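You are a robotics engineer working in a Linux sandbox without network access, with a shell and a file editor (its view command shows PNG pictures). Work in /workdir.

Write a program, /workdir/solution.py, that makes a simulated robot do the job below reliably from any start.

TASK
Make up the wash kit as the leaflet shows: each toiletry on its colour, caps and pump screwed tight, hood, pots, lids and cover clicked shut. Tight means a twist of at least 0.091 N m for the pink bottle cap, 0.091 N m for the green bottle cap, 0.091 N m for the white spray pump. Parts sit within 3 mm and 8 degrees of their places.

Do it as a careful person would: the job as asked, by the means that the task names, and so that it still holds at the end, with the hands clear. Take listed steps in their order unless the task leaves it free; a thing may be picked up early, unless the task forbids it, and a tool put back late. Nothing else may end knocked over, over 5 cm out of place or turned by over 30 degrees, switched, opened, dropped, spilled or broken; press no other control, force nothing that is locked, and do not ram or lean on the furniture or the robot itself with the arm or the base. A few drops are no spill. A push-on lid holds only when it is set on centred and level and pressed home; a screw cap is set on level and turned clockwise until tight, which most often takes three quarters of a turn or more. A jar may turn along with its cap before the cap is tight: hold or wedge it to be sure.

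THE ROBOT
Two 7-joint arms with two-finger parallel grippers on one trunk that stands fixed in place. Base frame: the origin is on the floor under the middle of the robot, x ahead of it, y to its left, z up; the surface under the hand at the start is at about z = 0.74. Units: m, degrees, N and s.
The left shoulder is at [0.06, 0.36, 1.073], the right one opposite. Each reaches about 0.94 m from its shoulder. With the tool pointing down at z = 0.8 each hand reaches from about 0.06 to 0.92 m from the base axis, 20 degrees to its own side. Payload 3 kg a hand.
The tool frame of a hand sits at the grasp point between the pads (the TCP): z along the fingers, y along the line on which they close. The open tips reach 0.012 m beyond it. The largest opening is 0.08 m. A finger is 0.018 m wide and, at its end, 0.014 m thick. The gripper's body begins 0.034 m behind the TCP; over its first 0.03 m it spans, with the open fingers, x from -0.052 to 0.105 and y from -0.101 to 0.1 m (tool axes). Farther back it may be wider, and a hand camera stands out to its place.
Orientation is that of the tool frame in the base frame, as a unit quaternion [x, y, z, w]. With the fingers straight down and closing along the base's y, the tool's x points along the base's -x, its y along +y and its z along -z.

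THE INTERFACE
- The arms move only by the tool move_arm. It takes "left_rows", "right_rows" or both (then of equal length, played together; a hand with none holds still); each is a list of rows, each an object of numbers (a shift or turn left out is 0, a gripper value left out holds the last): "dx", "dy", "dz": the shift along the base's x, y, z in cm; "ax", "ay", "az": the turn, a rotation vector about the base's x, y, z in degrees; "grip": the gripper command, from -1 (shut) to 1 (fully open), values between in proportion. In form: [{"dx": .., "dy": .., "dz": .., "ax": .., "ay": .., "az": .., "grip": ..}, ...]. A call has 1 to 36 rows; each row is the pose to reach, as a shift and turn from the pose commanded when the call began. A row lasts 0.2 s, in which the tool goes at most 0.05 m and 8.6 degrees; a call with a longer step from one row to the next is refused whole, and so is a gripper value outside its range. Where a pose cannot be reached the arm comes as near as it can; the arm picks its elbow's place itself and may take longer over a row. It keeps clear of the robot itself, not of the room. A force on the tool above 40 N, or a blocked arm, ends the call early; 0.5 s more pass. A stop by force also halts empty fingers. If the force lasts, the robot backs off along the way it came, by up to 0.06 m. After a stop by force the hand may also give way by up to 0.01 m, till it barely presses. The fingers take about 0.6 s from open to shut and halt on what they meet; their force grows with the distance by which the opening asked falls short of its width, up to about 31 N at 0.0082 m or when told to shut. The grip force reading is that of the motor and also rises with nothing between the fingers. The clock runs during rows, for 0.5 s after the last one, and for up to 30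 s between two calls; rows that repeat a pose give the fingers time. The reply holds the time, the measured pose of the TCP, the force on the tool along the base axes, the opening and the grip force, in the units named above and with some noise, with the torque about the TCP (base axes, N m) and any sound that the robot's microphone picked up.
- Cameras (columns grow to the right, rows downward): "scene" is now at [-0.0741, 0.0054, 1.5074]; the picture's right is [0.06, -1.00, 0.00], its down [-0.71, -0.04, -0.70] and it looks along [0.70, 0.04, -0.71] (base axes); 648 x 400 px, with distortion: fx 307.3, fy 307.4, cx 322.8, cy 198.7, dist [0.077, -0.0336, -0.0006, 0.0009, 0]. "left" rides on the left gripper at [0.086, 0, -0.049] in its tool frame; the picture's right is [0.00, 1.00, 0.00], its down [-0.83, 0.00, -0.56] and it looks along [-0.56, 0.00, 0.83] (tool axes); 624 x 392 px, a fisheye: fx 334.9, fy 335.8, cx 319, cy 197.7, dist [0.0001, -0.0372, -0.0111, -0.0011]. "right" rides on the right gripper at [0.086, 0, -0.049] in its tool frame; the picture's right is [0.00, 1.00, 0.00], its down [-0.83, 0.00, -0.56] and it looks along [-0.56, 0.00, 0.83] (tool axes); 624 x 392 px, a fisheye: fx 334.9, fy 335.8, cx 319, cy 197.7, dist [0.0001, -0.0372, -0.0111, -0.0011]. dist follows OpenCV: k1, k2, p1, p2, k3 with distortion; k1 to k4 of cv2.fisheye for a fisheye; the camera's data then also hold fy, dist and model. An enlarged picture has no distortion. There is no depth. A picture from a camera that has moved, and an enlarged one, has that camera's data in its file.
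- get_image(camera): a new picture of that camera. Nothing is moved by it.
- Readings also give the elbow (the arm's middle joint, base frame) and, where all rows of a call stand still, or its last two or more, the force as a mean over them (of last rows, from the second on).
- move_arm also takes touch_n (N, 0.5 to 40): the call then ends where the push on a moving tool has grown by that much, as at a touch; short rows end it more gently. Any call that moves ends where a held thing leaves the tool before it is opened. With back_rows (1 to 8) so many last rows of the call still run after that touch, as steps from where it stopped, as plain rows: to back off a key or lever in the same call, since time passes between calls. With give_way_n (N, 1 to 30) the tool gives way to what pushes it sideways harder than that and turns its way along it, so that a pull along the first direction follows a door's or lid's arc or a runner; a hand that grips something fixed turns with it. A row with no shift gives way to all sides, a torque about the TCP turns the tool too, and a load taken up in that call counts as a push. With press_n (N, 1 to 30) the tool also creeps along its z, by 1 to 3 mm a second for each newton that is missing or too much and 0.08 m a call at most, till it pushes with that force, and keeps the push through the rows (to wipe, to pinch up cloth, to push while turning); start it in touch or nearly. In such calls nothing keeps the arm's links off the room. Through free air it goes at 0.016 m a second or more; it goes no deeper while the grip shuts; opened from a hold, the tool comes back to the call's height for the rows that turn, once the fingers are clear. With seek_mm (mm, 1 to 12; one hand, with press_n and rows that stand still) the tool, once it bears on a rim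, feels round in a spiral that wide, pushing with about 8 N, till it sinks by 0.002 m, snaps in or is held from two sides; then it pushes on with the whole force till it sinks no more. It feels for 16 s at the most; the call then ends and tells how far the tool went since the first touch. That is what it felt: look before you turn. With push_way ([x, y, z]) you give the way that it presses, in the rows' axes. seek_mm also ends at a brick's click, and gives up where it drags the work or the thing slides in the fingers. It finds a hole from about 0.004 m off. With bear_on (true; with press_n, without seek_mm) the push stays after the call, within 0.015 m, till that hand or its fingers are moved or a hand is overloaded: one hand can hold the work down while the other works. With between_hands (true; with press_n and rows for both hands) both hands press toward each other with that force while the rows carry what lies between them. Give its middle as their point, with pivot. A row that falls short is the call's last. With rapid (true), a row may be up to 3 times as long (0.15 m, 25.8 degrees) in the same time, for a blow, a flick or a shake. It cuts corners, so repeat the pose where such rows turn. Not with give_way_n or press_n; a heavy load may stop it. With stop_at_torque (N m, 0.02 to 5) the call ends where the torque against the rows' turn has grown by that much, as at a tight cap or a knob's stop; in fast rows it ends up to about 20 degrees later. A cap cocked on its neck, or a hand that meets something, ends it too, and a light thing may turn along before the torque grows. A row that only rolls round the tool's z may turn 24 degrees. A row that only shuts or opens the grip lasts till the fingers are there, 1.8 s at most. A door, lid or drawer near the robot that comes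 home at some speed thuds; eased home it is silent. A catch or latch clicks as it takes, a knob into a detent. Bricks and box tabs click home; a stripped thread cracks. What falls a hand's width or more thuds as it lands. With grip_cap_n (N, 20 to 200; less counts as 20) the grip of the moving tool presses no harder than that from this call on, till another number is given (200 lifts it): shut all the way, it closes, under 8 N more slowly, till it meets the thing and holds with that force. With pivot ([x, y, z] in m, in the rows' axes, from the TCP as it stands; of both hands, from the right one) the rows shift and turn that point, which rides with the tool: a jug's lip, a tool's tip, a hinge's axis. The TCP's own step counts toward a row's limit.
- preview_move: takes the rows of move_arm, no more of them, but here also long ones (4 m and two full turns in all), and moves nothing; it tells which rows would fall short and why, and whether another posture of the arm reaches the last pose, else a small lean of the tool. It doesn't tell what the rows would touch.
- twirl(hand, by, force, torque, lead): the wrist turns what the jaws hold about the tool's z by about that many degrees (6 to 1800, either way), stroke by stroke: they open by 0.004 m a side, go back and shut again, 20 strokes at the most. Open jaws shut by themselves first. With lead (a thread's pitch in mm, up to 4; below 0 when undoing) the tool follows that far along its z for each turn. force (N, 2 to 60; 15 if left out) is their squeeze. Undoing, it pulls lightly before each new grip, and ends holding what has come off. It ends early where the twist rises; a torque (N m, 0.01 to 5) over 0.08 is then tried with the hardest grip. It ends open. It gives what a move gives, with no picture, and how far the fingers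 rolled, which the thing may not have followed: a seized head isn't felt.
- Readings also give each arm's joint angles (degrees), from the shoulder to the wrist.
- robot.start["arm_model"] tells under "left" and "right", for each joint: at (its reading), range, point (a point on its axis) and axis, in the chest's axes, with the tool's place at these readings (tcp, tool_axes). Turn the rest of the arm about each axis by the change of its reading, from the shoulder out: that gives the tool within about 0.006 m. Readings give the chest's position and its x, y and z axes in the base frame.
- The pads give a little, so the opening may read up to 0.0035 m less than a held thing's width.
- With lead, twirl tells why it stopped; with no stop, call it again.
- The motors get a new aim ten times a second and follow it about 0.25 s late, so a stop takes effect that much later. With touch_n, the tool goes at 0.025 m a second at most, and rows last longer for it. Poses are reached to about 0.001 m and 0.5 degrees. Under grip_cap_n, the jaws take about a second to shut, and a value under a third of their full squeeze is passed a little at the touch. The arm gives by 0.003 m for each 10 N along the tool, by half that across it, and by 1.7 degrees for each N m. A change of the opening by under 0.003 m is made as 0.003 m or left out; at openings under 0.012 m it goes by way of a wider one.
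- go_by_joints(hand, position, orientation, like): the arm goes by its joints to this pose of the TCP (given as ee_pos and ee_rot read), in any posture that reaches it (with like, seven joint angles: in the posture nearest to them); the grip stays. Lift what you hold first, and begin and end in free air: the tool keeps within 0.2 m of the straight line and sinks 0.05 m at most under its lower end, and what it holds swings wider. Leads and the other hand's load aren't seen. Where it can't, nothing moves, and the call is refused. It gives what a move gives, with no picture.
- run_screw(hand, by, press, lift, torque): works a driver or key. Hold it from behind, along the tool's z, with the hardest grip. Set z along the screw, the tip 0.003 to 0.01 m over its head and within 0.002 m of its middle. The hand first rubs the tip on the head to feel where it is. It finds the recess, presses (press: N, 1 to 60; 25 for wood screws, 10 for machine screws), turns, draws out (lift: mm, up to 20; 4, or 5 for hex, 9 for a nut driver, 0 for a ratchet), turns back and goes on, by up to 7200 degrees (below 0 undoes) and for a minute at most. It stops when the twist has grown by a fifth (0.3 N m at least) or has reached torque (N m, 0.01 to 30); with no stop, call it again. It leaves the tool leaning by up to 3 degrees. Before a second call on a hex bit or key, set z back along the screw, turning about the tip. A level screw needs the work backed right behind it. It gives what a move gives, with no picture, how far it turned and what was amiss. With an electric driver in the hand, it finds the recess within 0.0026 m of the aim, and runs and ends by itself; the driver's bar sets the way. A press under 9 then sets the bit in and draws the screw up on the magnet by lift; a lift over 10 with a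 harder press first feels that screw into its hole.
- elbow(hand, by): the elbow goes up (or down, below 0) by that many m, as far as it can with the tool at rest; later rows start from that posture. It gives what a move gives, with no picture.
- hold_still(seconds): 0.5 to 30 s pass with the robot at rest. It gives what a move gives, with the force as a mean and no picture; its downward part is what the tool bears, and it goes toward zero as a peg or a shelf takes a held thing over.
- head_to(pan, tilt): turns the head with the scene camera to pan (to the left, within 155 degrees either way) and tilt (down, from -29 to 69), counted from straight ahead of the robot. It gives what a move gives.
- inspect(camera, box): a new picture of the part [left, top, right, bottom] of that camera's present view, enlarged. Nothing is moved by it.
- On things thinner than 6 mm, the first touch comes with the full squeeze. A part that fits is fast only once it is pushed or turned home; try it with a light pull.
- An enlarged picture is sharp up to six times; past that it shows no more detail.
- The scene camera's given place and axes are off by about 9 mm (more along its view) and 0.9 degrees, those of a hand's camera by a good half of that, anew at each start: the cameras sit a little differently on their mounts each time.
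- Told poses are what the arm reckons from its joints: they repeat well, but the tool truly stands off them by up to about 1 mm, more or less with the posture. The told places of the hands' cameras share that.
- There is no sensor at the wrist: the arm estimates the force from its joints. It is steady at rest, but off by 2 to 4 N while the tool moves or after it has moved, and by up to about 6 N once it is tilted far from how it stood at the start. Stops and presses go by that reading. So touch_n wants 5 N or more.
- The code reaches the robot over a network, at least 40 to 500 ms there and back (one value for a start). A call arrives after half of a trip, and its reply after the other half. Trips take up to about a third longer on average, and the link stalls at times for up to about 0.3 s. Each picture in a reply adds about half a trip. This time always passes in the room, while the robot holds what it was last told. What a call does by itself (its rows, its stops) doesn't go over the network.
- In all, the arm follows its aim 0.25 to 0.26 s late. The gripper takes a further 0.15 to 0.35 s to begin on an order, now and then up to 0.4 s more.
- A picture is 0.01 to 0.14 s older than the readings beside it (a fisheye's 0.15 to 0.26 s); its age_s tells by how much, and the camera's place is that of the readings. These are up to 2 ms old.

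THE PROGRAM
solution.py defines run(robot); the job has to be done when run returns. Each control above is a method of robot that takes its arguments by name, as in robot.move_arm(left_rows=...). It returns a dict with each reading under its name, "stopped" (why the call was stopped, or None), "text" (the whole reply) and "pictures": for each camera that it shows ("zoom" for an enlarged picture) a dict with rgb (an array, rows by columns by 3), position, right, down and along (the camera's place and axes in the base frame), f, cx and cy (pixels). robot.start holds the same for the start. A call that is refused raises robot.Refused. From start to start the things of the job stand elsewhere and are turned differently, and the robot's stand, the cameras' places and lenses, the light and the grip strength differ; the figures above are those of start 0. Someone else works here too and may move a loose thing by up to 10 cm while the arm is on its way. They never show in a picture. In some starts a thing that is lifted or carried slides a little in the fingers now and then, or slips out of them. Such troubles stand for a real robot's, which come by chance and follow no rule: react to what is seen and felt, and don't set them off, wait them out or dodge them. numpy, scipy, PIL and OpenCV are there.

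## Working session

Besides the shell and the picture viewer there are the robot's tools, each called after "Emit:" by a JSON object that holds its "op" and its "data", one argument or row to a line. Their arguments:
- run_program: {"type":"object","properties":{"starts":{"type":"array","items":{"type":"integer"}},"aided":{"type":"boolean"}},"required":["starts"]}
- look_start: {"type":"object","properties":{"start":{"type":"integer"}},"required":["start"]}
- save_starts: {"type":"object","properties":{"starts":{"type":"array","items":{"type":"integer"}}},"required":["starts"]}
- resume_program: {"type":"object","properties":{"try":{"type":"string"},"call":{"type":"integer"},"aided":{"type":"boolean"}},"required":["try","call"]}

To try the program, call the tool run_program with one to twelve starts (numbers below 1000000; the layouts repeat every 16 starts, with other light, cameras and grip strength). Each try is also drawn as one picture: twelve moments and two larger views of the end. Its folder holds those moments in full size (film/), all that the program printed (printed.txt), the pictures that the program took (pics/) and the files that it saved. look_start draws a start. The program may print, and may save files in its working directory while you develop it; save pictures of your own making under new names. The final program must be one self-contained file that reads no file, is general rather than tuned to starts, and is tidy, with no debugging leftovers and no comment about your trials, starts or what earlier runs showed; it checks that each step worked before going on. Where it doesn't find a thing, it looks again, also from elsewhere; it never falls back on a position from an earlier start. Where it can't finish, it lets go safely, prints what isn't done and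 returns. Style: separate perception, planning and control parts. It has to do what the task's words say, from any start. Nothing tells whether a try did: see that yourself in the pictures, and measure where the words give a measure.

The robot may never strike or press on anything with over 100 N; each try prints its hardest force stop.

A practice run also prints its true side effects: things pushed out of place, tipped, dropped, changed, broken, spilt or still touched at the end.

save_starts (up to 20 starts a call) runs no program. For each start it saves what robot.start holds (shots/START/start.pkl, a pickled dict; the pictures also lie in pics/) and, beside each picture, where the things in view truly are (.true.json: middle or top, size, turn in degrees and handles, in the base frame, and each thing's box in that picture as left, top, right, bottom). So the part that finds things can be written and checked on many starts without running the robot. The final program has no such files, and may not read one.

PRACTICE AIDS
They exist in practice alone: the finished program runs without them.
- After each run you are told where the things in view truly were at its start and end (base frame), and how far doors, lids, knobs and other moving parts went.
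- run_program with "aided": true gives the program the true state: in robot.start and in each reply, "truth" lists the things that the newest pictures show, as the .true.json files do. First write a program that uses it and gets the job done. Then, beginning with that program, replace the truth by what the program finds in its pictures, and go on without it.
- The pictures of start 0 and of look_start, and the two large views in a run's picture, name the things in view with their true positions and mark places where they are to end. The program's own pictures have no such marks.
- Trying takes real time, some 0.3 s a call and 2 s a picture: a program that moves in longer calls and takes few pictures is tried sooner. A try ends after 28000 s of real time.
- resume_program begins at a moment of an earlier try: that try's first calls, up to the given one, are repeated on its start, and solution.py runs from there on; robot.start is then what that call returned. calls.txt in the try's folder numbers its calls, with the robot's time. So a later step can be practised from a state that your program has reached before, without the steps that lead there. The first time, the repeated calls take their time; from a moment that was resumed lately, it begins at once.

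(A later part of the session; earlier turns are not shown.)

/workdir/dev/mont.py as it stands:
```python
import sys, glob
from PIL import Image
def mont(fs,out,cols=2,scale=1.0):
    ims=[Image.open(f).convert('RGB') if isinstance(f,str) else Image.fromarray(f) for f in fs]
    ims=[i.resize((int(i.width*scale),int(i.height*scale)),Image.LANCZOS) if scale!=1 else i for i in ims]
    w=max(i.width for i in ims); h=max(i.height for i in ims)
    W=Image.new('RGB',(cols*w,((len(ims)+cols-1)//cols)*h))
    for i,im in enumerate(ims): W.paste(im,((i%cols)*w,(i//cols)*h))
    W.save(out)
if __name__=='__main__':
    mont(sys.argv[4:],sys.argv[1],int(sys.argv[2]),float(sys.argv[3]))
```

```bash
cd /workdir && cat src/5_job.py dev/devrun.py dev/ck.py dev/lg.sh
```

```text
# ======================================================================================
# The job
# ======================================================================================

class Job:
    def __init__(self, robot):
        self.world = World()
        self.crew = Crew(robot, self.world)
        self.lookout = Lookout(self.crew)
        self.handler = Handler(self.crew, self.lookout)
        self.rack_home, self.unclicked, self.done, self.amiss, self.shifting = None, set(), [], {}, set()

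    def persist(self, action, *arguments, attempts=5):
        """Does something; after trouble it frees the hand, finds what has gone astray, and tries again."""
        for tries_left in range(attempts)[::-1]:
            try:
                return action(*arguments)
            except Trouble as trouble:
                note("TROUBLE", trouble, arm=self.crew.busy)
                if not tries_left:
                    raise
                self.recover(trouble)

    def recover(self, trouble):
        world, arm, name = self.world, self.crew.busy, getattr(trouble, "name", None)
        if arm.grasp and isinstance(trouble, Missing) and name == arm.grasp.name:
            fallen = righted(arm.pose @ arm.grasp.pose)
            self.handler.let_go(arm)
            if world.is_packed(name):
                return
            world.put(name, fallen)
        elif arm.grasp:
            self.handler.put_back(arm)
        if isinstance(trouble, Missing):
            self.lookout.search("case" if name in self.done else name)
        elif isinstance(trouble, Blocked):
            if name in set(world.loose()) - self.shifting and ("cover" in trouble.parts or not trouble.parts):
                return self.clear_away(name, [])
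            for part in trouble.parts:
                self.clear_away(part, trouble.room)

    def clear_away(self, name, keep_free):
        """Sets a part aside, unless that is what has led here."""
        if name not in self.shifting:
            self.shifting.add(name)
            try:
                self.persist(self.set_aside, name, keep_free, attempts=3)
            finally:
                self.shifting.remove(name)

    def set_aside(self, name, keep_free):
        """Moves a loose part to a free spot in easy reach."""
        world, shape = self.world, SHAPES[name]
        arm = self.crew.arm_for(world.poses[name][1, 3])
        self.lookout.measure(arm, name)
        spots = free_spots(arm.reach, shape, world.poses[name], [*world.footprints(name).values(), *keep_free])[:60:6]
        if not spots:
            raise Trouble(f"there is no free spot for the {name}")
        goal = next((spot for spot in spots if self.handler.transfers(arm, name, spot, table_holds(shape), shape.symmetry)), spots[0])
        way = self.handler.choose(arm, name, goal, table_holds(shape), shape.symmetry)
        note("set aside", name, world.poses[name], goal)
        self.handler.take(arm, name, way)
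        goal = goal @ upright(yaw=way.spins[1])
        self.handler.carry(arm, goal, 0)
        self.handler.lower(arm, goal, 0)
        self.handler.let_go(arm)
        world.put(name, goal)

    def arrange(self):
        """Brings the case, and the long divider on its rack, within easy reach."""
        world, left = self.world, self.crew.left
        self.rack_home = world.poses["rack"]
        drawn = rack_goal(left.reach, self.rack_home, Obstacles(world.scenery, left.table))
        prints = world.footprints("case")
        loose = {name: prints[name] for name in world.loose() if name != "cover"}
        fixed = [prints["cover"], prints["stand"], prints["rack"]]
        goal = case_goal([arm.reach for arm in self.crew.arms], world.poses["case"], fixed, loose.values(), footprint(RACK, drawn))
        sweeps = [footprint(CASE, world.poses["case"], goal), footprint(RACK, self.rack_home, drawn)]
        note("arrange: case", world.poses["case"], "->", goal, "rack pull", offset(drawn, self.rack_home))
        for name, print_ in loose.items():
            if min(floor_gap(print_, sweep) for sweep in sweeps) < 8:
                self.clear_away(name, sweeps)
        if goal is not world.poses["case"]:
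            self.persist(self.move_case, goal)
        self.persist(self.move_rack, drawn)

    def move_case(self, goal):
        arm = self.crew.use(self.crew.left)
        self.lookout.measure(arm, "case")
        self.handler.drag(arm, "case", goal, WALL_HOLDS)
        self.world.put("case", goal)

    def move_rack(self, goal):
        """Draws the rack along by the divider that is nearest."""
        world = self.world
        if offset(goal, world.poses["rack"]) > 1:
            arm = self.crew.use(self.crew.left)
            nearest = min(world.riders("rack"), key=lambda name: apply(inverse(goal), world.poses[name][:3, 3])[1])
            self.lookout.measure(arm, nearest)
            end = goal @ inverse(world.poses["rack"]) @ world.poses[nearest]
            self.handler.drag(arm, nearest, end, RACK_HOLDS, world.riders("rack"))
            world.put("rack", goal)

    def pick_arm(self, name):
        """The arm that takes a part to its seat most easily."""
        def effort(arm):
            ways = self.handler.transfers(arm, name, self.world.aim(name), HOLDS[SHAPES[name]], SHAPES[name].symmetry)
            return ways[0][0] + (arm is not self.crew.busy) if ways else 1000 - arm.reach.sign * self.world.poses[name][1, 3]

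        return self.crew.use(min(self.crew.arms, key=effort))

    def mount(self, name):
        """Takes a part to its seat and fastens it there."""
        world, handler, fitting, shape = self.world, self.handler, FITTINGS[name], SHAPES[name]
        arm, mark = self.pick_arm(name), fitting.mark or fitting.base
        self.lookout.measure(arm, mark)
        view = self.lookout.measure(arm, name)
        if "bottle" in name:
            self.lookout.read_label(arm, name, view)
        way = handler.choose(arm, name, world.aim(name), HOLDS[shape], shape.symmetry)
        handler.take(arm, name, way)
        handler.carry(arm, world.aim(name) @ upright(yaw=way.spins[1]), fitting.entry)
        self.lookout.glance(arm, mark, world.seat(name)[:3, 3] if mark == "case" else None)
        goal = world.aim(name) @ upright(yaw=way.spins[1])
        try:
            tool = handler.lower(arm, goal, fitting.entry, fitting.rest, way.hold.drop)
        except Missing:
            if not way.hold.drop:
                raise
        if fitting.fastening == "screw":
            handler.screw(arm, goal)
        elif fitting.fastening and not way.hold.drop:
            handler.push(arm, tool, PUSHES if fitting.fastening == "click" else PUSHES[:1])
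        handler.let_go(arm)
        world.poses[name], world.bases[name] = world.seat(name), fitting.base
        if fitting.fastening in ("click", "press") and not arm.clicked:
            self.unclicked.add(name)

    def click_shut(self, name):
        arm = self.crew.busy
        self.lookout.measure(arm, FITTINGS[name].mark or name)
        lying = self.lookout.lie_of(arm, name) if FITTINGS[name].mark else self.world.seat(name)
        self.amiss[name] = not self.handler.press_home(arm, name, lying, 22 * (name == "purple pot"))
        self.unclicked.remove(name)

    def true_up(self, name):
        """Looks whether a part is on its place, and moves it there with its stack if it is not."""
        world, arm, handle = self.world, self.crew.busy, FITTINGS[name].handle
        foot = world.foot(name)
        for tries_left in range(3)[::-1]:
            view = self.lookout.measure(arm, name, "case")
            if "bottle" in foot and handle:
                self.lookout.read_label(arm, foot, view)
            pose, symmetry = world.poses[foot], SHAPES[foot].symmetry
            wanted = world.seat(foot) @ (ROOM_FOR_SOAP_LID if name == "purple pot" else np.eye(4))
            askew = wrap(yaw_of(pose) - yaw_of(wanted), symmetry) if symmetry else 0.0
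            note("  CHECK", name, (inverse(wanted) @ pose)[:2, 3], askew)
            self.amiss[foot] = name != "purple pot" and (offset(pose, wanted) > 3 or abs(askew) > 8)
            if not (handle and tries_left) or offset(pose, wanted) < (0.8 if name == "purple pot" else 1.3) and abs(askew) < 3.5:
                break
            self.handler.shift(arm, handle, (wanted - pose)[:2, 3], -askew)

    def pack(self, name):
        if not self.world.is_packed(name):
            self.mount(name)
        if name in self.unclicked:
            self.click_shut(name)
        self.true_up(name)
        self.done.append(name)

    def steps(self):
        """The leaflet's order. The rack goes back once the long divider is off it; all is looked over before the cover goes on."""
        packing = [(self.persist, self.pack, name) for name in FITTINGS]
        review = [(self.persist, self.true_up, name) for name in ("pink cap", "green cap", "hood", "tube")]
        rack_back = (lambda: self.persist(self.move_rack, self.rack_home),)
        return [(self.lookout.survey,), (self.arrange,), *packing[:2], rack_back, *packing[2:-1], *review, packing[-1]]

    def withdraw(self):
        """Frees the hand that worked last, and takes it clear."""
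        arm = self.crew.busy
        if arm.grasp:
            self.handler.put_back(arm)
        arm.move(raised(arm.aim, 60), speed=100)
        self.crew.park(arm)


def run(robot):
    job = Job(robot)
    for steps in (job.steps(), [(job.withdraw,)]):
        try:
            for step, *arguments in steps:
                step(*arguments)
        except (Trouble, robot.Refused) as trouble:
            print(f"Stopped: {trouble}.")
    left = [name for name in FITTINGS if name not in job.done or job.amiss.get(name)]
    print(f"Not done: {', '.join(left)}." if left else "The wash kit is made up.")

# ---- development only
import pickle, time, traceback, os, io
np.set_printoptions(precision=2, suppress=True, linewidth=220)
TRUE = {"case": "grey wash case", "long divider": "long divider", "first short divider": "short divider", "second short divider": "short divider",
        "pink bottle": "pink travel bottle", "green bottle": "green travel bottle", "blue bottle": "blue spray bottle", "first nozzle": "white bottle nozzle",
        "second nozzle": "white bottle nozzle", "pump": "white spray pump", "pink cap": "pink bottle cap", "green cap": "green bottle cap", "hood": "blue spray hood",
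        "orange pot": "orange cream pot", "soap holder": "yellow soap holder", "tube": "small black tube", "soap": "small soap cake", "purple pot": "purple cream pot"}
class Counting:
    def __init__(self, robot, n): self.r, self.n, self.start, self.Refused, self.truth, self.t, self.all = robot, n, robot.start, robot.Refused, [], 0, {}
    def __getattr__(self, name):
        f = getattr(self.r, name)
        def call(**kw):
            self.n += 1
            r = f(**kw)
            self.t = r.get('time_s', self.t)
            if r.get('truth'):
                self.truth = r['truth']
                for t in self.truth:
                    if t['name'] in ('short divider', 'white bottle nozzle'): continue
                    c = 1000 * np.array(t['centre']); old = self.all.get(t['name'])
                    if old is not None and np.linalg.norm(c - old) > 6: log('      true move %s %s -> %s tilt %s yaw %s' % (t['name'], fmt(old), fmt(c), t.get('tilt'), t.get('yaw')))
                    self.all[t['name']] = c
            for l in r['text'].split('\n'):
                if l.startswith('heard'): log('      #%d %s' % (self.n, l))
            if r.get('stopped') and 'as much as was asked' not in r['stopped'] and 'torque grew' not in r['stopped']: log('      stopped #%d %s' % (self.n, r['stopped'][:150]))
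            if name == 'preview_move' and any('fall short' in k for k in r): log('      preview #%d %s' % (self.n, ' '.join(r['text'].split())[:420]))
            return r
        return call
ROBOT = None; LOG = None
def log(line):
    global LOG
    if ROBOT is None: return print(line)
    LOG = LOG or open('log.txt', 'w'); LOG.write(line + '\n'); LOG.flush()
def fmt(v):
    if isinstance(v, np.ndarray) and v.shape == (4, 4): return '(%.1f %.1f %.1f y%.1f)' % (*v[:3, 3], yaw_of(v))
    if isinstance(v, (float, np.floating)): return '%.2f' % v
    if isinstance(v, np.ndarray): return '[' + ' '.join('%.1f' % x for x in v.ravel()) + ']'
    return str(v)
def note(*a, arm=None, view=None, sighting=None, name=None, pose=None, held=None, first=False):
    if held:
        ts = [t for t in ROBOT.truth if t['name'] == TRUE.get(held)] if ROBOT else []
        if ts:
            t = min(ts, key=lambda t: np.linalg.norm(1000 * np.array(t['centre']) - arm.pose[:3, 3]))
            c = apply(inverse(arm.pose), 1000 * np.array(t['centre']))
            if first: arm.grasp.true0 = c
            elif hasattr(arm.grasp, 'true0') and (np.linalg.norm(c - arm.grasp.true0) > 2.2 or t.get('tilt', 0) > 2): log('      TRUE SLIDE %s %s tilt %s' % (held, fmt(c - arm.grasp.true0), t.get('tilt')))
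        return
    line = '#%d ' % (ROBOT.n if ROBOT else 0) + ' '.join(fmt(v) for v in a)
    if arm:
        if 'took' in line or 'pressed 8' in line: line += ' j%s m%s' % (np.rint(arm.reply[arm.side + '_joint angles'][4:]).astype(int), np.rint(arm.reach.posture(arm.pose)).astype(int))
        line += ' | w%.1f f%s %s' % (arm.width, fmt(arm.force), 'touch' if 'as much as was asked' in str(arm.stopped) else 'twist' if 'torque grew' in str(arm.stopped) else '')
    if pose is not None and ROBOT:
        ts = [t for t in ROBOT.truth if t['name'] == TRUE.get(name)]
        if ts:
            t = min(ts, key=lambda t: np.linalg.norm(1000 * np.array(t['centre'][:2]) - pose[:2, 3]))
            line += ' ERR %s %s' % (fmt(pose[:2, 3] - 1000 * np.array(t['centre'][:2])), '%.0f' % wrap(yaw_of(pose) - t['yaw'], SHAPES[name].symmetry) if SHAPES[name].symmetry else '')
    log(line)
    if view is not None and ROBOT:
        im = view.picture['rgb'].copy()
        if sighting is not None and sighting.edges is not None:
            e = sighting.edges; m = abs(e.misfit(view, sighting.pose)) < max(.4, 1.6 / view.scale(sighting.pose[:3, 3]))
            for q, ok, s in zip(view.project(apply(sighting.pose, e.points)), m, e.strength):
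                cv2.circle(im, tuple(np.rint(q).astype(int)), 2, (0, 255, 255) if ok and s > .5 else (255, 0, 0), -1)
        cv2.putText(im, '#%d' % ROBOT.n, (5, 25), 0, .8, (255, 0, 255), 2)
        cv2.imwrite('fit%04d%s.jpg' % (ROBOT.n, 'c' if name == 'case' else ''), im[..., ::-1])
class Saver(pickle.Pickler):
    def persistent_id(self, o):
        if isinstance(o, Counting): return ('robot',)
        if isinstance(o, type) and globals().get(o.__name__) is o and o.__module__ == Job.__module__: return ('class', o.__name__)
        if isinstance(o, np.ndarray) and o.ndim == 3 and o.dtype == np.uint8: return ('picture', o.shape)
class Loader(pickle.Unpickler):
    def persistent_load(self, p):
        return ROBOT if p[0] == 'robot' else globals()[p[1]] if p[0] == 'class' else np.zeros(p[1], np.uint8)
def save(job, k):
    with open('ck%02d.pkl' % k, 'wb') as f: Saver(f).dump((job, k, ROBOT.n))
def run(robot):
    global ROBOT
    ROBOT = Counting(robot, 0)
    if RESUME: job, first, ROBOT.n = Loader(open(RESUME, 'rb')).load()
    else: job, first = Job(ROBOT), 0
    job.__dict__.setdefault('amiss', {})
    for k, (step, *arguments) in enumerate(job.steps()):
        if first <= k <= LAST:
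            t = time.process_time()
            try: step(*arguments)
            except Exception:
                log(traceback.format_exc()); print('FAILED step', k, arguments[-1:], traceback.format_exc().strip().split('\n')[-1][:150]); break
            save(job, k + 1); log('== step %d done; resume ck%02d at call %d; t %.0f cpu %.0f' % (k, k + 1, ROBOT.n, ROBOT.t, time.process_time() - t))
    if 'EXTRA' in globals(): EXTRA(job)
    elif LAST > 30:
        try: job.withdraw(); print("amiss", [n for n in job.amiss if job.amiss[n]], "left", [n for n in FITTINGS if n not in job.done])
        except Exception: log(traceback.format_exc())
def angles_of(tool):
    return Rotation.from_matrix(tool[:3, :3] @ DOWN).as_euler("ZYX", degrees=True) * (1, -1, 1)
import sys, glob, pickle, json
sys.path.insert(0,'/workdir/dev')
src=''.join(open(f).read() for f in sorted(glob.glob('/workdir/src/[0-9]*.py')))+open('/workdir/dev/devrun.py').read()
open('/tmp/sol_dev.py','w').write(src); sys.path.insert(0,'/tmp')
from sol_dev import *
from mont import mont
from PIL import Image
def loadjob(path): return Loader(open(path,'rb')).load()[0]
def load(f):
    f=f.replace('.png','')
    p=json.load(open(f+'.json')); p={k:(np.array(v) if isinstance(v,list) else v) for k,v in p.items()}; p['rgb']=np.array(Image.open(f+'.png').convert('RGB')); return p
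def draw(view,sight,im=None):
    im=view.picture['rgb'].copy() if im is None else im
    if sight is not None and sight.edges is not None:
        e=sight.edges; m=abs(e.misfit(view,sight.pose))<max(.4,1.6/view.scale(sight.pose[:3,3]))
        for q,ok,s in zip(view.project(apply(sight.pose,e.points)),m,e.strength): cv2.circle(im,tuple(np.rint(q).astype(int)),2,(0,255,255) if ok and s>.5 else (255,0,0),-1)
    return im
import re, os
def pic(run, call):
    calls=[int(l.split()[0]) for l in open(run+'/calls.txt') if l.strip().endswith('inspect')]
    fs=sorted(glob.glob(run+'/pics/*_zoom.json'),key=lambda f:int(os.path.basename(f).split('_')[0]))
    return load(fs[calls[len(calls)-len(fs):].index(call)].replace('.json',''))
def saws(run, name):
    out=[]; side='left'
    for l in open(run+'/log.txt'):
        m=re.match(r'#(\d+) +saw (.*?) \((\S+) (\S+) (\S+) y(\S+)\) (\S+)',l)
        if m and name in m[2]: out.append((int(m[1]),m[2],upright(*map(float,m.groups()[2:6])),float(m[7])))
    return out
#!/bin/bash
# lg.sh RUN FROM TO : log lines between calls
awk -v a=$2 -v b=${3:-99999} '{ if ($1 ~ /^#/) n=substr($1,2)+0; if (n>=a && n<=b) print }' runs/$1/log.txt | grep -v "^  File\|^    [a-z~^ ]*[~^]\+$\|^    [a-z]\|^Traceback\|true move.*tilt [012] " | cut -c1-${W:-170}
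```

```bash
cd /workdir && W=190 dev/lg.sh 040_start30 560 900
```

```text
#561   took soap holder error [-0.3 -0.5 -0.4] 23.30 j[ -44   40 -104] m[641 -71  34] | w39.6 f[-0.9 0.4 -0.6] 
#562   in hand soap holder 0.99 [1.3 -0.0 0.2] [-0.0 -0.5 0.0]
#564   carried soap holder 0.89 0.89 [0.1 -0.0 -0.1] [-0.0 0.1 0.0]
#565   saw case (674.6 3.7 739.8 y-89.9) 0.97 moved [0.5 -0.3 0.5] -0.00 ERR [-0.4 0.7] 0
#566   over [-0.1 -0.2 -0.6] [-0.1 0.1 -0.2]
#567   lowered [-0.0 -0.3 10.5] [-0.1 0.1 -0.2] | w39.6 f[-0.1 0.7 -0.6] 
#570   saw case (674.1 3.7 739.4 y-89.9) 1.00 moved [-0.5 0.1 0.1] -0.03 ERR [-0.9 0.7] 0
#570   saw soap holder (645.8 3.7 743.4 y-87.9) 1.00 moved [-1.4 0.1 0.1] 2.05 ERR [-1.2 -0.3] 2
#570   CHECK soap holder [-0.1 -1.4] 2.05
== step 15 done; resume ck16 at call 570; t 1144 cpu 1
#572   saw case (674.1 3.7 739.4 y-89.9) 1.00 moved [-0.0 0.0 0.1] 0.01 ERR [-0.9 0.7] 0
#574   saw orange pot (560.8 71.1 739.4 y-30.0) 1.00 moved [0.8 1.1 0.1] 0.00 ERR [-1.2 0.1] 
#575   plan orange pot right 1.89 take [45.0 -0.0 0.0] put [165.1 -0.0 0.0] at [0.0 0.0 28.0] drop 6
#577   saw orange pot (560.9 70.9 739.6 y-30.0) 1.00 moved [0.1 -0.2 0.3] -0.00 ERR [-1.1 -0.1] 
#580   took orange pot error [-0.1 -0.3 -0.4] 9.90 j[-10  36   1] m[582  41  36] | w41.1 f[-0.7 1.0 -0.2] 
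#581   in hand orange pot 0.88 [-0.2 0.2 0.4] [-0.0 -0.0 -0.0]
#583   carried orange pot 0.73 0.74 [-0.0 -0.3 0.0] [0.0 0.2 0.0]
#584   saw case (674.8 3.4 739.9 y-89.9) 0.95 moved [0.7 -0.4 0.6] 0.01 ERR [-0.2 0.4] 0
#586   over [-0.1 0.0 -0.3] [-0.2 0.2 -0.2]
#587   lowered [0.6 -0.2 6.2] [-0.2 0.2 -0.2] | w41.1 f[-1.4 0.1 -1.1] 
#590   saw case (674.1 3.9 739.3 y-89.9) 1.00 moved [-0.7 0.5 0.0] 0.01 ERR [-0.9 0.9] 0
#590   saw orange pot (646.8 58.3 743.4 y-89.9) 0.95 moved [-0.2 0.5 0.1] -0.00 ERR [-1.2 0.3] 
#590   CHECK orange pot [-0.5 -0.2] 0.00
== step 16 done; resume ck17 at call 590; t 1181 cpu 2
#593   saw case (673.5 2.0 739.2 y-90.0) 1.00 moved [-0.7 -1.9 -0.3] -0.13 ERR [-1.5 -1.0] 0
#595   saw tube (639.2 426.4 739.5 y-85.8) 0.99 moved [-0.9 -0.3 -0.0] 0.44 ERR [-0.8 -1.6] 0
#596   plan tube left 0.74 take [-85.8 -0.0 0.0] put [-90.0 -0.0 0.0] at [0.0 0.0 96.0] drop 0.00
#598   saw tube (639.5 427.6 739.4 y-86.0) 0.92 moved [0.3 1.1 -0.1] -0.14 ERR [-0.5 -0.4] 0
#601   took tube error [0.3 -0.1 -0.3] 37.20 j[-10  34 -86] m[497  48  33] | w0.0 f[-1.4 0.7 1.5] 
#602   in hand tube 0.80 [0.9 0.1 0.1] [0.0 0.1 0.0]
#604   carried tube 0.80 0.80 [0.1 -0.0 -0.0] [-0.0 0.2 0.1]
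#605   saw case (673.8 2.4 739.3 y-89.9) 1.00 moved [0.3 0.3 -0.2] 0.06 ERR [-1.2 -0.6] 0
#606   over [-0.1 -0.3 -0.2] [-0.2 0.0 0.1]
#607   lowered [0.1 -0.2 -0.1] [-0.2 0.0 0.1] | w0.0 f[-2.7 -0.2 0.8] touch
#610   saw case (673.7 1.9 739.3 y-90.0) 1.00 moved [-0.0 -0.5 -0.2] -0.10 ERR [-1.3 -1.1] -0
#610   saw tube (647.4 -52.9 743.4 y-89.1) 1.00 moved [0.7 -0.8 -0.1] 0.92 ERR [-1.6 -0.9] 1
#610   CHECK tube [0.8 0.7] 0.92
== step 17 done; resume ck18 at call 610; t 1222 cpu 1
#612   saw case (673.8 2.0 739.1 y-90.0) 1.00 moved [0.0 0.1 -0.4] 0.01 ERR [-1.2 -1.0] -0
#614   saw soap (633.2 321.2 739.3 y-90.2) 1.00 moved [0.1 -0.2 -0.2] 0.80 ERR [-0.8 -1.8] -0
#615   plan soap left 6.83 take [-0.2 -25.0 0.0] put [-178.0 -25.0 0.0] at [15.8 0.0 22.6] drop 12
#617   saw soap (633.5 321.2 739.6 y-90.3) 1.00 moved [0.3 -0.0 0.1] -0.07 ERR [-0.5 -1.8] -0
#620   took soap error [0.3 -0.4 -0.1] 23.50 j[ 2 65  2] m[604 -47  65] | w31.8 f[0.7 -0.7 0.7] 
#621   in hand soap 0.91 [0.6 0.0 0.5] [-0.0 -0.2 0.1]
#624   carried soap 0.79 0.79 [0.1 0.1 -0.0] [-0.1 0.2 0.1]
#625   saw case (673.8 2.0 739.5 y-90.0) 0.00 moved [0.0 0.0 0.0] 0.00 ERR [-1.2 -1.0] -0
#626   over [0.1 -0.1 0.2] [-0.1 -0.1 -0.1]
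#627   lowered [0.3 0.1 11.9] [-0.1 -0.1 -0.1] | w31.8 f[-1.5 -0.5 1.1] 
#630   saw case (673.7 1.9 739.2 y-90.0) 0.99 moved [-0.0 -0.0 -0.3] 0.02 ERR [-1.3 -1.1] -0
#630   saw soap (646.5 3.0 745.7 y-80.8) 1.00 moved [1.1 0.9 0.2] 7.18 ERR [0.5 -1.0] -1
#630   CHECK soap [-1.0 -0.3] 9.23
== step 18 done; resume ck19 at call 630; t 1263 cpu 2
#632   saw orange pot (646.0 56.2 743.4 y-90.0) 0.97 moved [-0.5 -0.2 -0.1] -0.00 ERR [-2.0 -1.8] 
#634   saw purple pot (740.0 490.2 739.1 y-60.0) 0.90 moved [0.0 0.2 -0.4] -0.00
#635   plan purple pot left 2.15 take [15.0 -0.0 0.0] put [-45.0 -0.0 0.0] at [0.0 0.0 22.0] drop 0.00
#637   saw purple pot (740.1 490.0 738.9 y-60.0) 0.99 moved [0.1 -0.3 -0.6] 0.00
#640   took purple pot error [0.0 0.1 -0.3] 9.40 j[ 6 40  0] m[614 -49  40] | w41.1 f[-2.0 1.0 1.8] 
#641   in hand purple pot 0.84 [-0.9 -0.3 0.3] [-0.0 -0.1 -0.0]
#643   carried purple pot 0.99 1.00 [-0.0 0.2 0.1] [0.0 -0.3 -0.0]
#644   saw orange pot (646.2 57.0 743.4 y-90.0) 0.97 moved [0.2 0.8 -0.1] -0.00 ERR [-1.8 -1.0] 
#645   over [0.1 0.3 0.4] [-0.0 -0.3 -0.0]
#646   lowered [0.3 -0.3 0.0] [-0.0 -0.3 -0.0] | w42.3 f[-2.0 0.5 5.4] 
#647   pressed 8 [0.4 -0.2 0.0] j[ -9  37 -13] m[577 -27  37] | w42.3 f[-1.7 -0.2 6.8] 
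#652   saw purple pot (647.0 56.4 764.1 y-90.0) 1.00 moved [0.7 -0.6 0.3] 0.00
#653   push [-30.0 -0.0 0.0]
#655   touched [-0.1 -0.2 0.2] | w22.2 f[-1.5 -0.6 4.9] 
#656   pressed 8 [-0.2 -0.3 0.1] j[-6 39  1] m[576 -43  39] | w22.2 f[-0.9 -0.1 8.2] 
#657   pressed 14 [-0.1 -0.2 -0.0] | w22.2 f[-0.8 -0.6 13.1] 
#658   pressed 19 [0.1 -0.3 -0.2] | w22.2 f[-2.6 0.7 19.1] 
      #659 heard: snap
#659   pressed 23 [0.2 -0.0 -0.9] | w22.2 f[-5.5 1.7 24.3] 
#663   saw case (674.0 1.6 739.4 y-90.0) 1.00 moved [0.3 -0.3 -0.1] -0.02 ERR [-1.0 -1.4] -0
#663   saw purple pot (647.0 55.9 763.7 y-90.0) 1.00 moved [-0.3 -0.2 -0.1] 0.00
#663   CHECK purple pot [2.9 -3.3] 0.00
#664   plan purple pot left 3.09 take [-45.0 15.0 -0.0] put [-45.0 15.0 -0.0] at [0.2 0.2 23.9] drop 0.00
#666   saw purple pot (646.7 56.8 762.9 y-90.0) 1.00 moved [-0.3 0.9 -0.8] -0.00
#669   took purple pot error [0.2 -0.0 -0.3] 16.30 j[ -7  15 -16] m[537 -13  16] | w42.3 f[-1.0 0.3 1.6] 
#671   shifted [-0.3 -0.2 -0.2] | w42.3 f[-1.8 0.5 2.4] touch
#674   saw case (673.8 1.7 739.2 y-90.0) 1.00 moved [-0.2 0.1 -0.2] -0.01 ERR [-1.2 -1.3] -0
#674   saw purple pot (649.9 58.8 763.7 y-90.0) 1.00 moved [0.2 -1.0 -0.1] 0.00
#674   CHECK purple pot [0.1 -0.1] 0.00
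== step 19 done; resume ck20 at call 674; t 1343 cpu 3
#677   saw case (674.3 3.6 739.2 y-89.9) 1.00 moved [0.5 1.9 -0.1] 0.16 ERR [-0.7 0.6] 0
#679   saw soap lid (828.8 -172.3 739.5 y-80.6) 1.00 moved [-0.1 0.7 0.2] -0.27
#680   plan soap lid right 14.27 take [-80.6 -15.0 0.0] put [-175.3 -15.0 0.0] at [18.7 0.0 22.2] drop 5
#682   saw soap lid (829.7 -171.8 739.8 y-80.6) 1.00 moved [0.9 0.5 0.5] 0.00
#685   took soap lid error [0.3 -0.3 -0.6] 19.90 j[22 62 80] m[710 127  62] | w45.9 f[-0.2 -0.1 -0.6] 
#686   in hand soap lid 1.00 [0.3 0.1 -0.3] [-0.0 0.3 0.2]
#689   carried soap lid 0.99 0.99 [-0.1 -0.1 0.4] [0.0 -0.8 -0.0]
#690   saw case (674.3 3.6 739.3 y-89.9) 0.00 moved [0.0 0.0 0.0] 0.00 ERR [-0.7 0.6] 0
#691   over [-0.2 0.1 -0.5] [-0.1 0.0 0.1]
#692   lowered [0.7 -0.2 10.2] [0.2 -0.3 0.1] | w45.9 f[0.8 1.7 -1.7] touch
#693   urged [0.5 -0.1 10.2] | w45.9 f[-0.1 1.5 -1.9] touch
#696   over [0.3 -0.0 0.3] [0.2 -0.3 0.1]
#697   lowered [0.1 0.1 10.5] [0.0 -0.2 0.2] | w45.9 f[-0.5 0.6 -2.4] touch
#698   urged [0.4 0.3 10.4] | w45.9 f[-0.4 0.6 -2.3] touch
#700   over [0.0 0.3 0.5] [0.0 -0.2 0.2]
#701   lowered [0.6 0.2 9.8] [0.1 -0.4 0.2] | w45.9 f[-0.2 -0.6 -1.2] touch
#702   urged [0.5 0.1 9.8] | w45.9 f[-0.2 -0.6 -1.4] touch
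#704   over [-0.2 -0.1 0.2] [0.1 0.2 0.2]
#705   lowered [-0.1 -0.0 10.6] [0.1 0.2 0.2] | w45.9 f[0.4 0.2 -1.1] touch
#706   urged [0.1 -0.1 10.6] | w45.9 f[0.5 -0.1 -0.9] touch
#709   over [-0.2 -0.1 0.5] [0.0 0.2 0.2]
#710   lowered [0.4 0.9 11.3] [0.0 0.1 0.2] | w45.9 f[0.9 -0.3 -1.6] touch
#711   urged [0.6 0.4 11.2] | w45.9 f[0.5 -0.2 -1.1] touch
#714   over [-0.3 -0.2 0.3] [0.1 0.2 0.2]
#715   lowered [0.9 -0.1 9.8] [0.2 -0.1 0.2] | w45.9 f[0.7 1.5 -1.2] touch
#716   urged [0.5 -0.0 10.0] | w45.9 f[0.7 1.4 -0.7] touch
#717 TROUBLE the soap lid does not go in | w45.9 f[0.4 0.5 -1.6] 
#723   saw case (674.4 3.7 739.3 y-89.9) 1.00 moved [0.2 0.1 0.0] -0.05 ERR [-0.6 0.7] 0
#725   saw soap lid (826.6 -172.5 739.7 y-80.5) 1.00 moved [-3.1 -0.7 0.5] 0.17
#726   plan soap lid right 13.80 take [-80.5 -15.0 0.0] put [-175.3 -15.0 0.0] at [18.7 0.0 22.2] drop 5
#728   saw soap lid (827.7 -172.1 739.8 y-80.4) 1.00 moved [1.1 0.4 0.5] 0.04
#731   took soap lid error [-0.2 -0.1 0.7] 20.50 j[21 62 80] m[709 126  61] | w45.9 f[-0.7 -0.2 -1.1] 
#732   in hand soap lid 1.00 [0.3 -0.0 0.2] [-0.0 0.1 0.1]
#735   carried soap lid 0.98 1.00 [0.1 -0.0 -0.1] [0.0 0.6 0.0]
#736   saw case (674.4 3.7 739.3 y-89.9) 0.00 moved [0.0 0.0 0.0] 0.00 ERR [-0.6 0.7] 0
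#737   over [-0.2 -0.0 0.2] [0.1 0.1 -0.2]
#738   lowered [1.5 0.2 9.9] [0.3 -0.3 -0.3] | w45.9 f[1.2 0.1 -0.6] touch
#739   urged [0.5 -0.1 9.8] | w45.9 f[-0.1 0.2 -0.5] touch
#742   over [0.2 -0.2 0.5] [0.1 0.1 -0.2]
#743   lowered [1.0 0.2 10.1] [0.1 0.1 -0.2] | w45.9 f[1.3 0.7 -1.6] touch
#744   urged [0.5 -0.0 10.2] | w45.9 f[1.4 0.5 -1.4] touch
#747   over [-0.2 -0.1 0.2] [0.1 0.1 -0.2]
#748   lowered [0.6 -0.0 9.7] [0.2 0.1 0.2] | w45.9 f[0.3 0.7 -1.3] touch
#749   urged [0.6 0.1 9.7] | w45.9 f[0.5 0.7 -1.0] touch
#751   over [0.3 -0.0 0.7] [0.1 0.1 0.3]
#752   lowered [0.5 -0.0 10.2] [0.2 0.1 0.2] | w45.9 f[-0.4 -0.1 -1.4] touch
#753   urged [0.8 -0.0 10.2] | w45.9 f[-0.5 -0.4 -1.6] touch
#757   over [-0.1 0.3 0.3] [-0.4 0.1 -0.2]
#758   lowered [0.3 0.8 10.8] [-0.2 -0.2 -0.2] | w45.9 f[0.1 0.8 -0.7] touch
#759   urged [-0.0 0.8 10.9] | w45.9 f[0.0 1.5 0.0] touch
#766   over [0.3 0.3 0.4] [0.3 -0.0 0.3]
#767   lowered [1.0 0.6 9.7] [0.3 -0.0 0.3] | w45.9 f[-0.2 0.9 -0.5] touch
#768   urged [0.2 0.3 10.0] | w45.9 f[-0.4 0.9 -0.3] touch
#769 TROUBLE the soap lid does not go in | w45.9 f[-0.1 0.4 -1.2] 
#776   saw case (674.2 3.8 739.3 y-90.0) 1.00 moved [-0.3 0.1 -0.0] -0.05 ERR [-0.8 0.8] 0
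#778   saw soap lid (826.1 -172.8 739.5 y-80.7) 1.00 moved [-1.6 -0.7 0.2] -0.31
#779   plan soap lid right 14.01 take [-80.7 -15.0 0.0] put [-175.4 -15.0 0.0] at [18.7 0.0 22.2] drop 5
#781   saw soap lid (827.0 -172.6 740.0 y-80.8) 1.00 moved [0.9 0.2 0.7] -0.06
#784   took soap lid error [0.0 -0.3 0.2] 21.00 j[21 61 80] m[707 126  60] | w45.9 f[1.4 0.5 -1.0] 
#785   in hand soap lid 1.00 [0.5 0.0 0.3] [-0.0 0.0 0.1]
#788   carried soap lid 1.00 1.00 [0.1 -0.1 -0.0] [0.0 0.5 0.0]
#789   saw case (674.2 3.8 739.3 y-90.0) 0.00 moved [0.0 0.0 0.0] 0.00 ERR [-0.8 0.8] 0
#791   over [-0.1 -0.2 0.3] [0.3 0.1 0.0]
#792   lowered [0.8 -0.1 10.4] [-0.1 -0.2 -0.2] | w45.9 f[0.0 1.5 -0.5] touch
#793   urged [0.0 -0.1 10.4] | w45.9 f[-0.1 1.4 -0.1] touch
#795   over [-0.2 0.1 0.4] [-0.1 -0.2 -0.2]
#796   lowered [0.8 0.0 10.2] [-0.0 -0.2 -0.1] | w45.9 f[1.7 0.9 -1.0] touch
#797   urged [0.7 0.0 10.2] | w45.9 f[1.8 0.8 -1.0] touch
#802   over [0.0 -0.1 0.9] [0.0 0.2 0.3]
#803   lowered [0.8 0.2 9.8] [0.0 0.2 0.3] | w45.9 f[0.5 2.3 -0.5] touch
#804   urged [0.3 0.1 9.9] | w45.9 f[0.6 2.1 -0.9] touch
#807   over [0.2 -0.1 0.5] [-0.0 0.1 -0.1]
#808   lowered [0.2 -0.4 10.4] [0.1 -0.1 -0.1] | w45.9 f[0.0 1.7 -1.1] touch
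#809   urged [0.2 -0.4 10.4] | w45.9 f[-0.2 1.5 -1.2] touch
#811   over [0.0 -0.1 0.3] [0.1 -0.1 -0.1]
#812   lowered [0.1 0.4 11.5] [0.1 -0.1 -0.1] | w45.9 f[-0.5 1.6 -1.3] touch
#813   urged [0.3 0.6 11.5] | w45.9 f[-0.2 1.3 -1.2] touch
#816   over [0.1 -0.2 0.1] [0.1 -0.1 0.3]
#817   lowered [0.3 0.0 10.5] [0.1 -0.1 0.3] | w45.9 f[0.8 1.1 -1.5] touch
#818   urged [0.3 0.0 10.5] | w45.9 f[0.3 1.0 -1.4] touch
#819 TROUBLE the soap lid does not go in | w45.9 f[0.3 1.0 -2.1] 
#826   saw case (674.1 3.8 739.3 y-90.1) 1.00 moved [-0.1 0.0 -0.0] -0.08 ERR [-0.9 0.8] -0
#828   saw soap lid (825.8 -172.9 739.5 y-81.1) 1.00 moved [-1.2 -0.3 0.2] -0.32
#829   plan soap lid right 14.01 take [-81.1 -15.0 0.0] put [-175.4 -15.0 0.0] at [18.7 0.0 22.2] drop 5
#831   saw soap lid (826.8 -172.5 740.1 y-81.0) 1.00 moved [1.0 0.4 0.8] 0.07
#834   took soap lid error [-0.0 -0.1 0.0] 20.40 j[20 61 81] m[707 127  61] | w45.9 f[0.6 -0.6 0.2] 
#835   in hand soap lid 1.00 [0.3 -0.0 -0.0] [-0.0 0.2 0.1]
#838   carried soap lid 1.00 1.00 [0.1 -0.1 -0.1] [0.0 0.5 -0.0]
#839   saw case (674.1 3.8 739.3 y-90.1) 0.00 moved [0.0 0.0 0.0] 0.00 ERR [-0.9 0.8] -0
#843   over [0.2 -0.2 -0.3] [0.0 0.1 -0.2]
#844   lowered [0.8 0.1 11.0] [0.0 0.1 -0.2] | w45.9 f[0.3 1.3 0.1] touch
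#845   urged [0.4 0.2 10.6] | w45.9 f[0.4 1.5 0.4] touch
#849   over [-0.1 0.1 0.3] [0.2 -0.0 -0.2]
#850   lowered [0.5 0.4 10.7] [0.2 -0.1 -0.1] | w45.9 f[0.8 1.4 -0.4] touch
#851   urged [0.7 0.3 10.6] | w45.9 f[1.3 1.4 -0.7] touch
#856   over [0.3 0.1 0.2] [0.1 -0.3 0.2]
#857   lowered [0.4 0.5 10.0] [0.1 -0.3 0.2] | w45.9 f[1.6 0.5 -0.2] touch
#858   urged [0.4 0.5 10.1] | w45.9 f[1.4 0.4 -0.1] touch
#860   over [-0.1 0.2 -0.1] [0.1 -0.3 0.2]
#861   lowered [0.5 0.7 10.4] [0.1 -0.3 0.2] | w45.9 f[0.6 1.5 0.4] touch
#862   urged [0.2 0.4 10.4] | w45.9 f[-0.2 0.9 1.8] touch
#869   over [-0.1 -0.4 0.2] [0.3 -0.0 -0.3]
#870   lowered [1.0 -0.5 10.2] [0.3 -0.1 -0.3] | w45.9 f[1.1 0.0 0.4] touch
#871   urged [0.5 -0.5 10.3] | w45.9 f[1.3 0.2 0.3] touch
#873   over [0.3 0.1 0.3] [0.2 -0.0 0.4]
#874   lowered [0.4 -0.4 10.5] [0.3 -0.0 0.3] | w45.9 f[1.2 0.3 -0.3] touch
#875   urged [0.6 -0.4 10.4] | w45.9 f[0.8 0.3 -0.3] touch
#876 TROUBLE the soap lid does not go in | w45.9 f[0.6 0.0 -1.6] 
#882   saw case (674.0 4.0 739.2 y-90.1) 1.00 moved [-0.1 0.2 -0.1] -0.01 ERR [-1.0 1.0] -0
#884   saw soap lid (825.8 -173.1 739.6 y-81.0) 1.00 moved [-1.0 -0.6 0.3] 0.06
#885   plan soap lid right 14.21 take [-81.0 -15.0 0.0] put [-175.4 -15.0 0.0] at [18.7 0.0 22.2] drop 5
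#887   saw soap lid (826.7 -172.8 739.7 y-80.9) 1.00 moved [0.9 0.4 0.4] 0.05
#890   took soap lid error [-0.4 0.1 0.2] 21.30 j[20 61 81] m[707 127  60] | w45.9 f[-0.7 -0.7 0.6] 
#891   in hand soap lid 1.00 [0.4 -0.0 -0.3] [0.0 0.3 -0.0]
      stopped #892 stopped in row 5 (right hand): the held thing left the tool; the commanded pose is now the measured one
#892 TROUBLE the soap lid is not where it was | w42.0 f[0.7 0.8 -0.8] 
<run_path>.Missing: the soap lid is not where it was
```

```bash
cd /workdir && grep -n "left the tool" runs/03[5-9]*/log.txt runs/04*/log.txt | cut -c1-150; W=190 dev/lg.sh 040_start30 66 92; echo; W=190 dev/lg.sh 040_start45 603 630; echo;  W=190 dev/lg.sh 040_start40 610 625; tail -5 runs/040_start30/log.txt | cut -c1-200
```

```text
runs/035_start4/log.txt:496:      stopped #782 stopped in row 5 (right hand): the held thing left the tool; the commanded pose is now the measured one
runs/036_start5/log.txt:15:      stopped #765 stopped in row 1 (right hand): the held thing left the tool; the commanded pose is now the measured one
runs/037_start5/log.txt:20:      stopped #772 stopped in row 1 (right hand): the held thing left the tool; the commanded pose is now the measured one
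runs/039_start23/log.txt:188:      stopped #283 stopped in row 8 (right hand): the held thing left the tool; the commanded pose is now the measured on
runs/040_start30/log.txt:34:      stopped #77 stopped in row 3 (left hand): the held thing left the tool; the commanded pose is now the measured one
runs/040_start30/log.txt:562:      stopped #892 stopped in row 5 (right hand): the held thing left the tool; the commanded pose is now the measured on
runs/040_start40/log.txt:390:      stopped #617 stopped in row 14 (left hand): the held thing left the tool; the commanded pose is now the measured on
runs/040_start45/log.txt:387:      stopped #611 stopped in row 4 (left hand): the held thing left the tool; the commanded pose is now the measured one
#68   took orange pot error [0.3 0.2 -0.1] 7.60 j[-6 35 15] m[576 -56  35] | w41.1 f[-1.0 -0.9 2.1] 
#69   in hand orange pot 0.91 [0.2 -0.9 0.5] [-0.0 -0.1 -0.0]
#71   carried orange pot 0.91 0.89 [-0.1 -0.0 0.1] [-0.0 0.0 -0.0]
      stopped #77 stopped in row 3 (left hand): the held thing left the tool; the commanded pose is now the measured one
#77 TROUBLE the orange pot is not where it was | w39.3 f[-1.5 -0.2 2.9] 
#80   search orange pot
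#80   identified orange pot (561.8 70.9 739.5 y-90.0) 0.87 ERR [-1.2 -0.1] 
#82   saw orange pot (561.5 70.5 739.3 y-90.0) 0.98 moved [-0.4 -0.3 -0.2] 0.00 ERR [-1.5 -0.5] 
#83   plan orange pot left 0.00 take [-30.0 -0.0 0.0] put [-30.0 -0.0 0.0] at [0.0 0.0 28.0] drop 0
#83 set aside orange pot (561.4 70.5 739.3 y-90.0) (560.0 70.0 739.3 y-90.0)
#85   saw orange pot (561.3 70.7 739.1 y-90.0) 1.00 moved [-0.1 0.1 -0.4] -0.00 ERR [-1.7 -0.3] 
#88   took orange pot error [-0.4 -0.4 -0.3] 8.00 j[-12  27   8] m[501 -45  26] | w41.1 f[-0.6 0.7 0.6] 
#89   in hand orange pot 0.88 [0.2 -0.1 0.6] [-0.0 0.1 -0.0]
#91   carried orange pot 0.89 0.85 [-0.1 0.0 0.0] [-0.0 -0.0 -0.0]

#603   saw purple pot (809.5 422.7 739.3 y-90.0) 0.92 moved [-0.3 -0.0 0.1] 0.00
#604   plan purple pot left 0.96 take [0.0 -0.0 0.0] put [-44.7 -0.0 0.0] at [0.0 0.0 22.0] drop 0.00
#606   saw purple pot (809.7 422.7 739.6 y-90.0) 0.95 moved [0.2 0.0 0.4] -0.00
#609   took purple pot error [-0.2 -0.2 -0.2] 13.50 j[ 2 50 -6] m[673 -40  50] | w41.2 f[-1.3 0.2 -2.1] 
#610   in hand purple pot 0.86 [-0.4 -0.2 0.2] [-0.0 -0.0 0.0]
      stopped #611 stopped in row 4 (left hand): the held thing left the tool; the commanded pose is now the measured one
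#611 TROUBLE the purple pot is not where it was | w39.1 f[-1.6 -0.4 -0.6] 
#614   search purple pot
#614   identified purple pot (812.3 424.8 739.1 y-90.0) 0.87
#616   saw orange pot (644.3 53.2 743.6 y-89.7) 0.97 moved [-0.0 0.2 0.4] 0.00 ERR [-0.7 0.2] 
#618   saw purple pot (812.2 424.5 739.5 y-90.0) 0.88 moved [-0.1 -0.3 0.3] -0.00
#619   plan purple pot left 0.99 take [-0.0 -0.0 0.0] put [-44.7 -0.0 0.0] at [0.0 0.0 22.0] drop 0.00
#621   saw purple pot (812.1 424.7 739.7 y-90.0) 0.95 moved [-0.0 0.2 0.5] -0.00
#624   took purple pot error [-0.2 0.3 -0.5] 11.30 j[ 0 51 -5] m[675 -40  51] | w40.9 f[-0.7 0.9 0.9] 
#625   in hand purple pot 0.87 [-0.4 -0.2 0.1] [0.0 -0.1 0.0]
#627   carried purple pot 0.99 0.99 [0.1 0.0 -0.1] [-0.0 -0.4 -0.0]
#628   saw orange pot (644.2 53.4 743.5 y-89.7) 0.91 moved [-0.2 0.1 0.3] 0.00 ERR [-0.8 0.4] 

#610   plan tube left 0.78 take [-97.2 -0.0 0.0] put [-90.4 -0.0 0.0] at [0.0 0.0 96.0] drop 0.00
#612   saw tube (568.3 415.8 739.2 y-97.2) 0.91 moved [0.2 0.4 -0.0] 0.05 ERR [-0.7 -0.2] -0
#615   took tube error [0.1 -0.1 0.0] 29.20 j[  -2   27 -102] m[425  58  27] | w0.0 f[0.5 -0.4 0.7] 
#616   in hand tube 0.85 [1.0 0.0 -0.0] [-0.0 0.2 0.0]
      true move small black tube [567.0 416.0 785.0] -> [538.0 140.0 750.0] tilt 98 yaw -117.0
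      stopped #617 stopped in row 14 (left hand): the held thing left the tool; the commanded pose is now the measured one
#617 TROUBLE the tube is not where it was | w0.0 f[0.5 0.3 0.2] 
#620   search tube
#620   identified tube None 0
#622   search tube
#622   identified tube (738.9 207.8 739.3 y-100.6) 0.60 ERR [200.9 67.8] 16
#624   search tube
#624   identified tube None 0
    ~~~~~~~~~^^^^^^^^^^^^^^^^^^^^^^^^^^^^^^^^^^^^^^^^^^^^^^^^^^^^^^^^^^^^^^^^^^^^^^^^^^^^^^^^^^^^^^^^
  File "solution.py", line 1188, in play
    raise Missing(self.grasp.name)
<run_path>.Missing: the soap lid is not where it was
```

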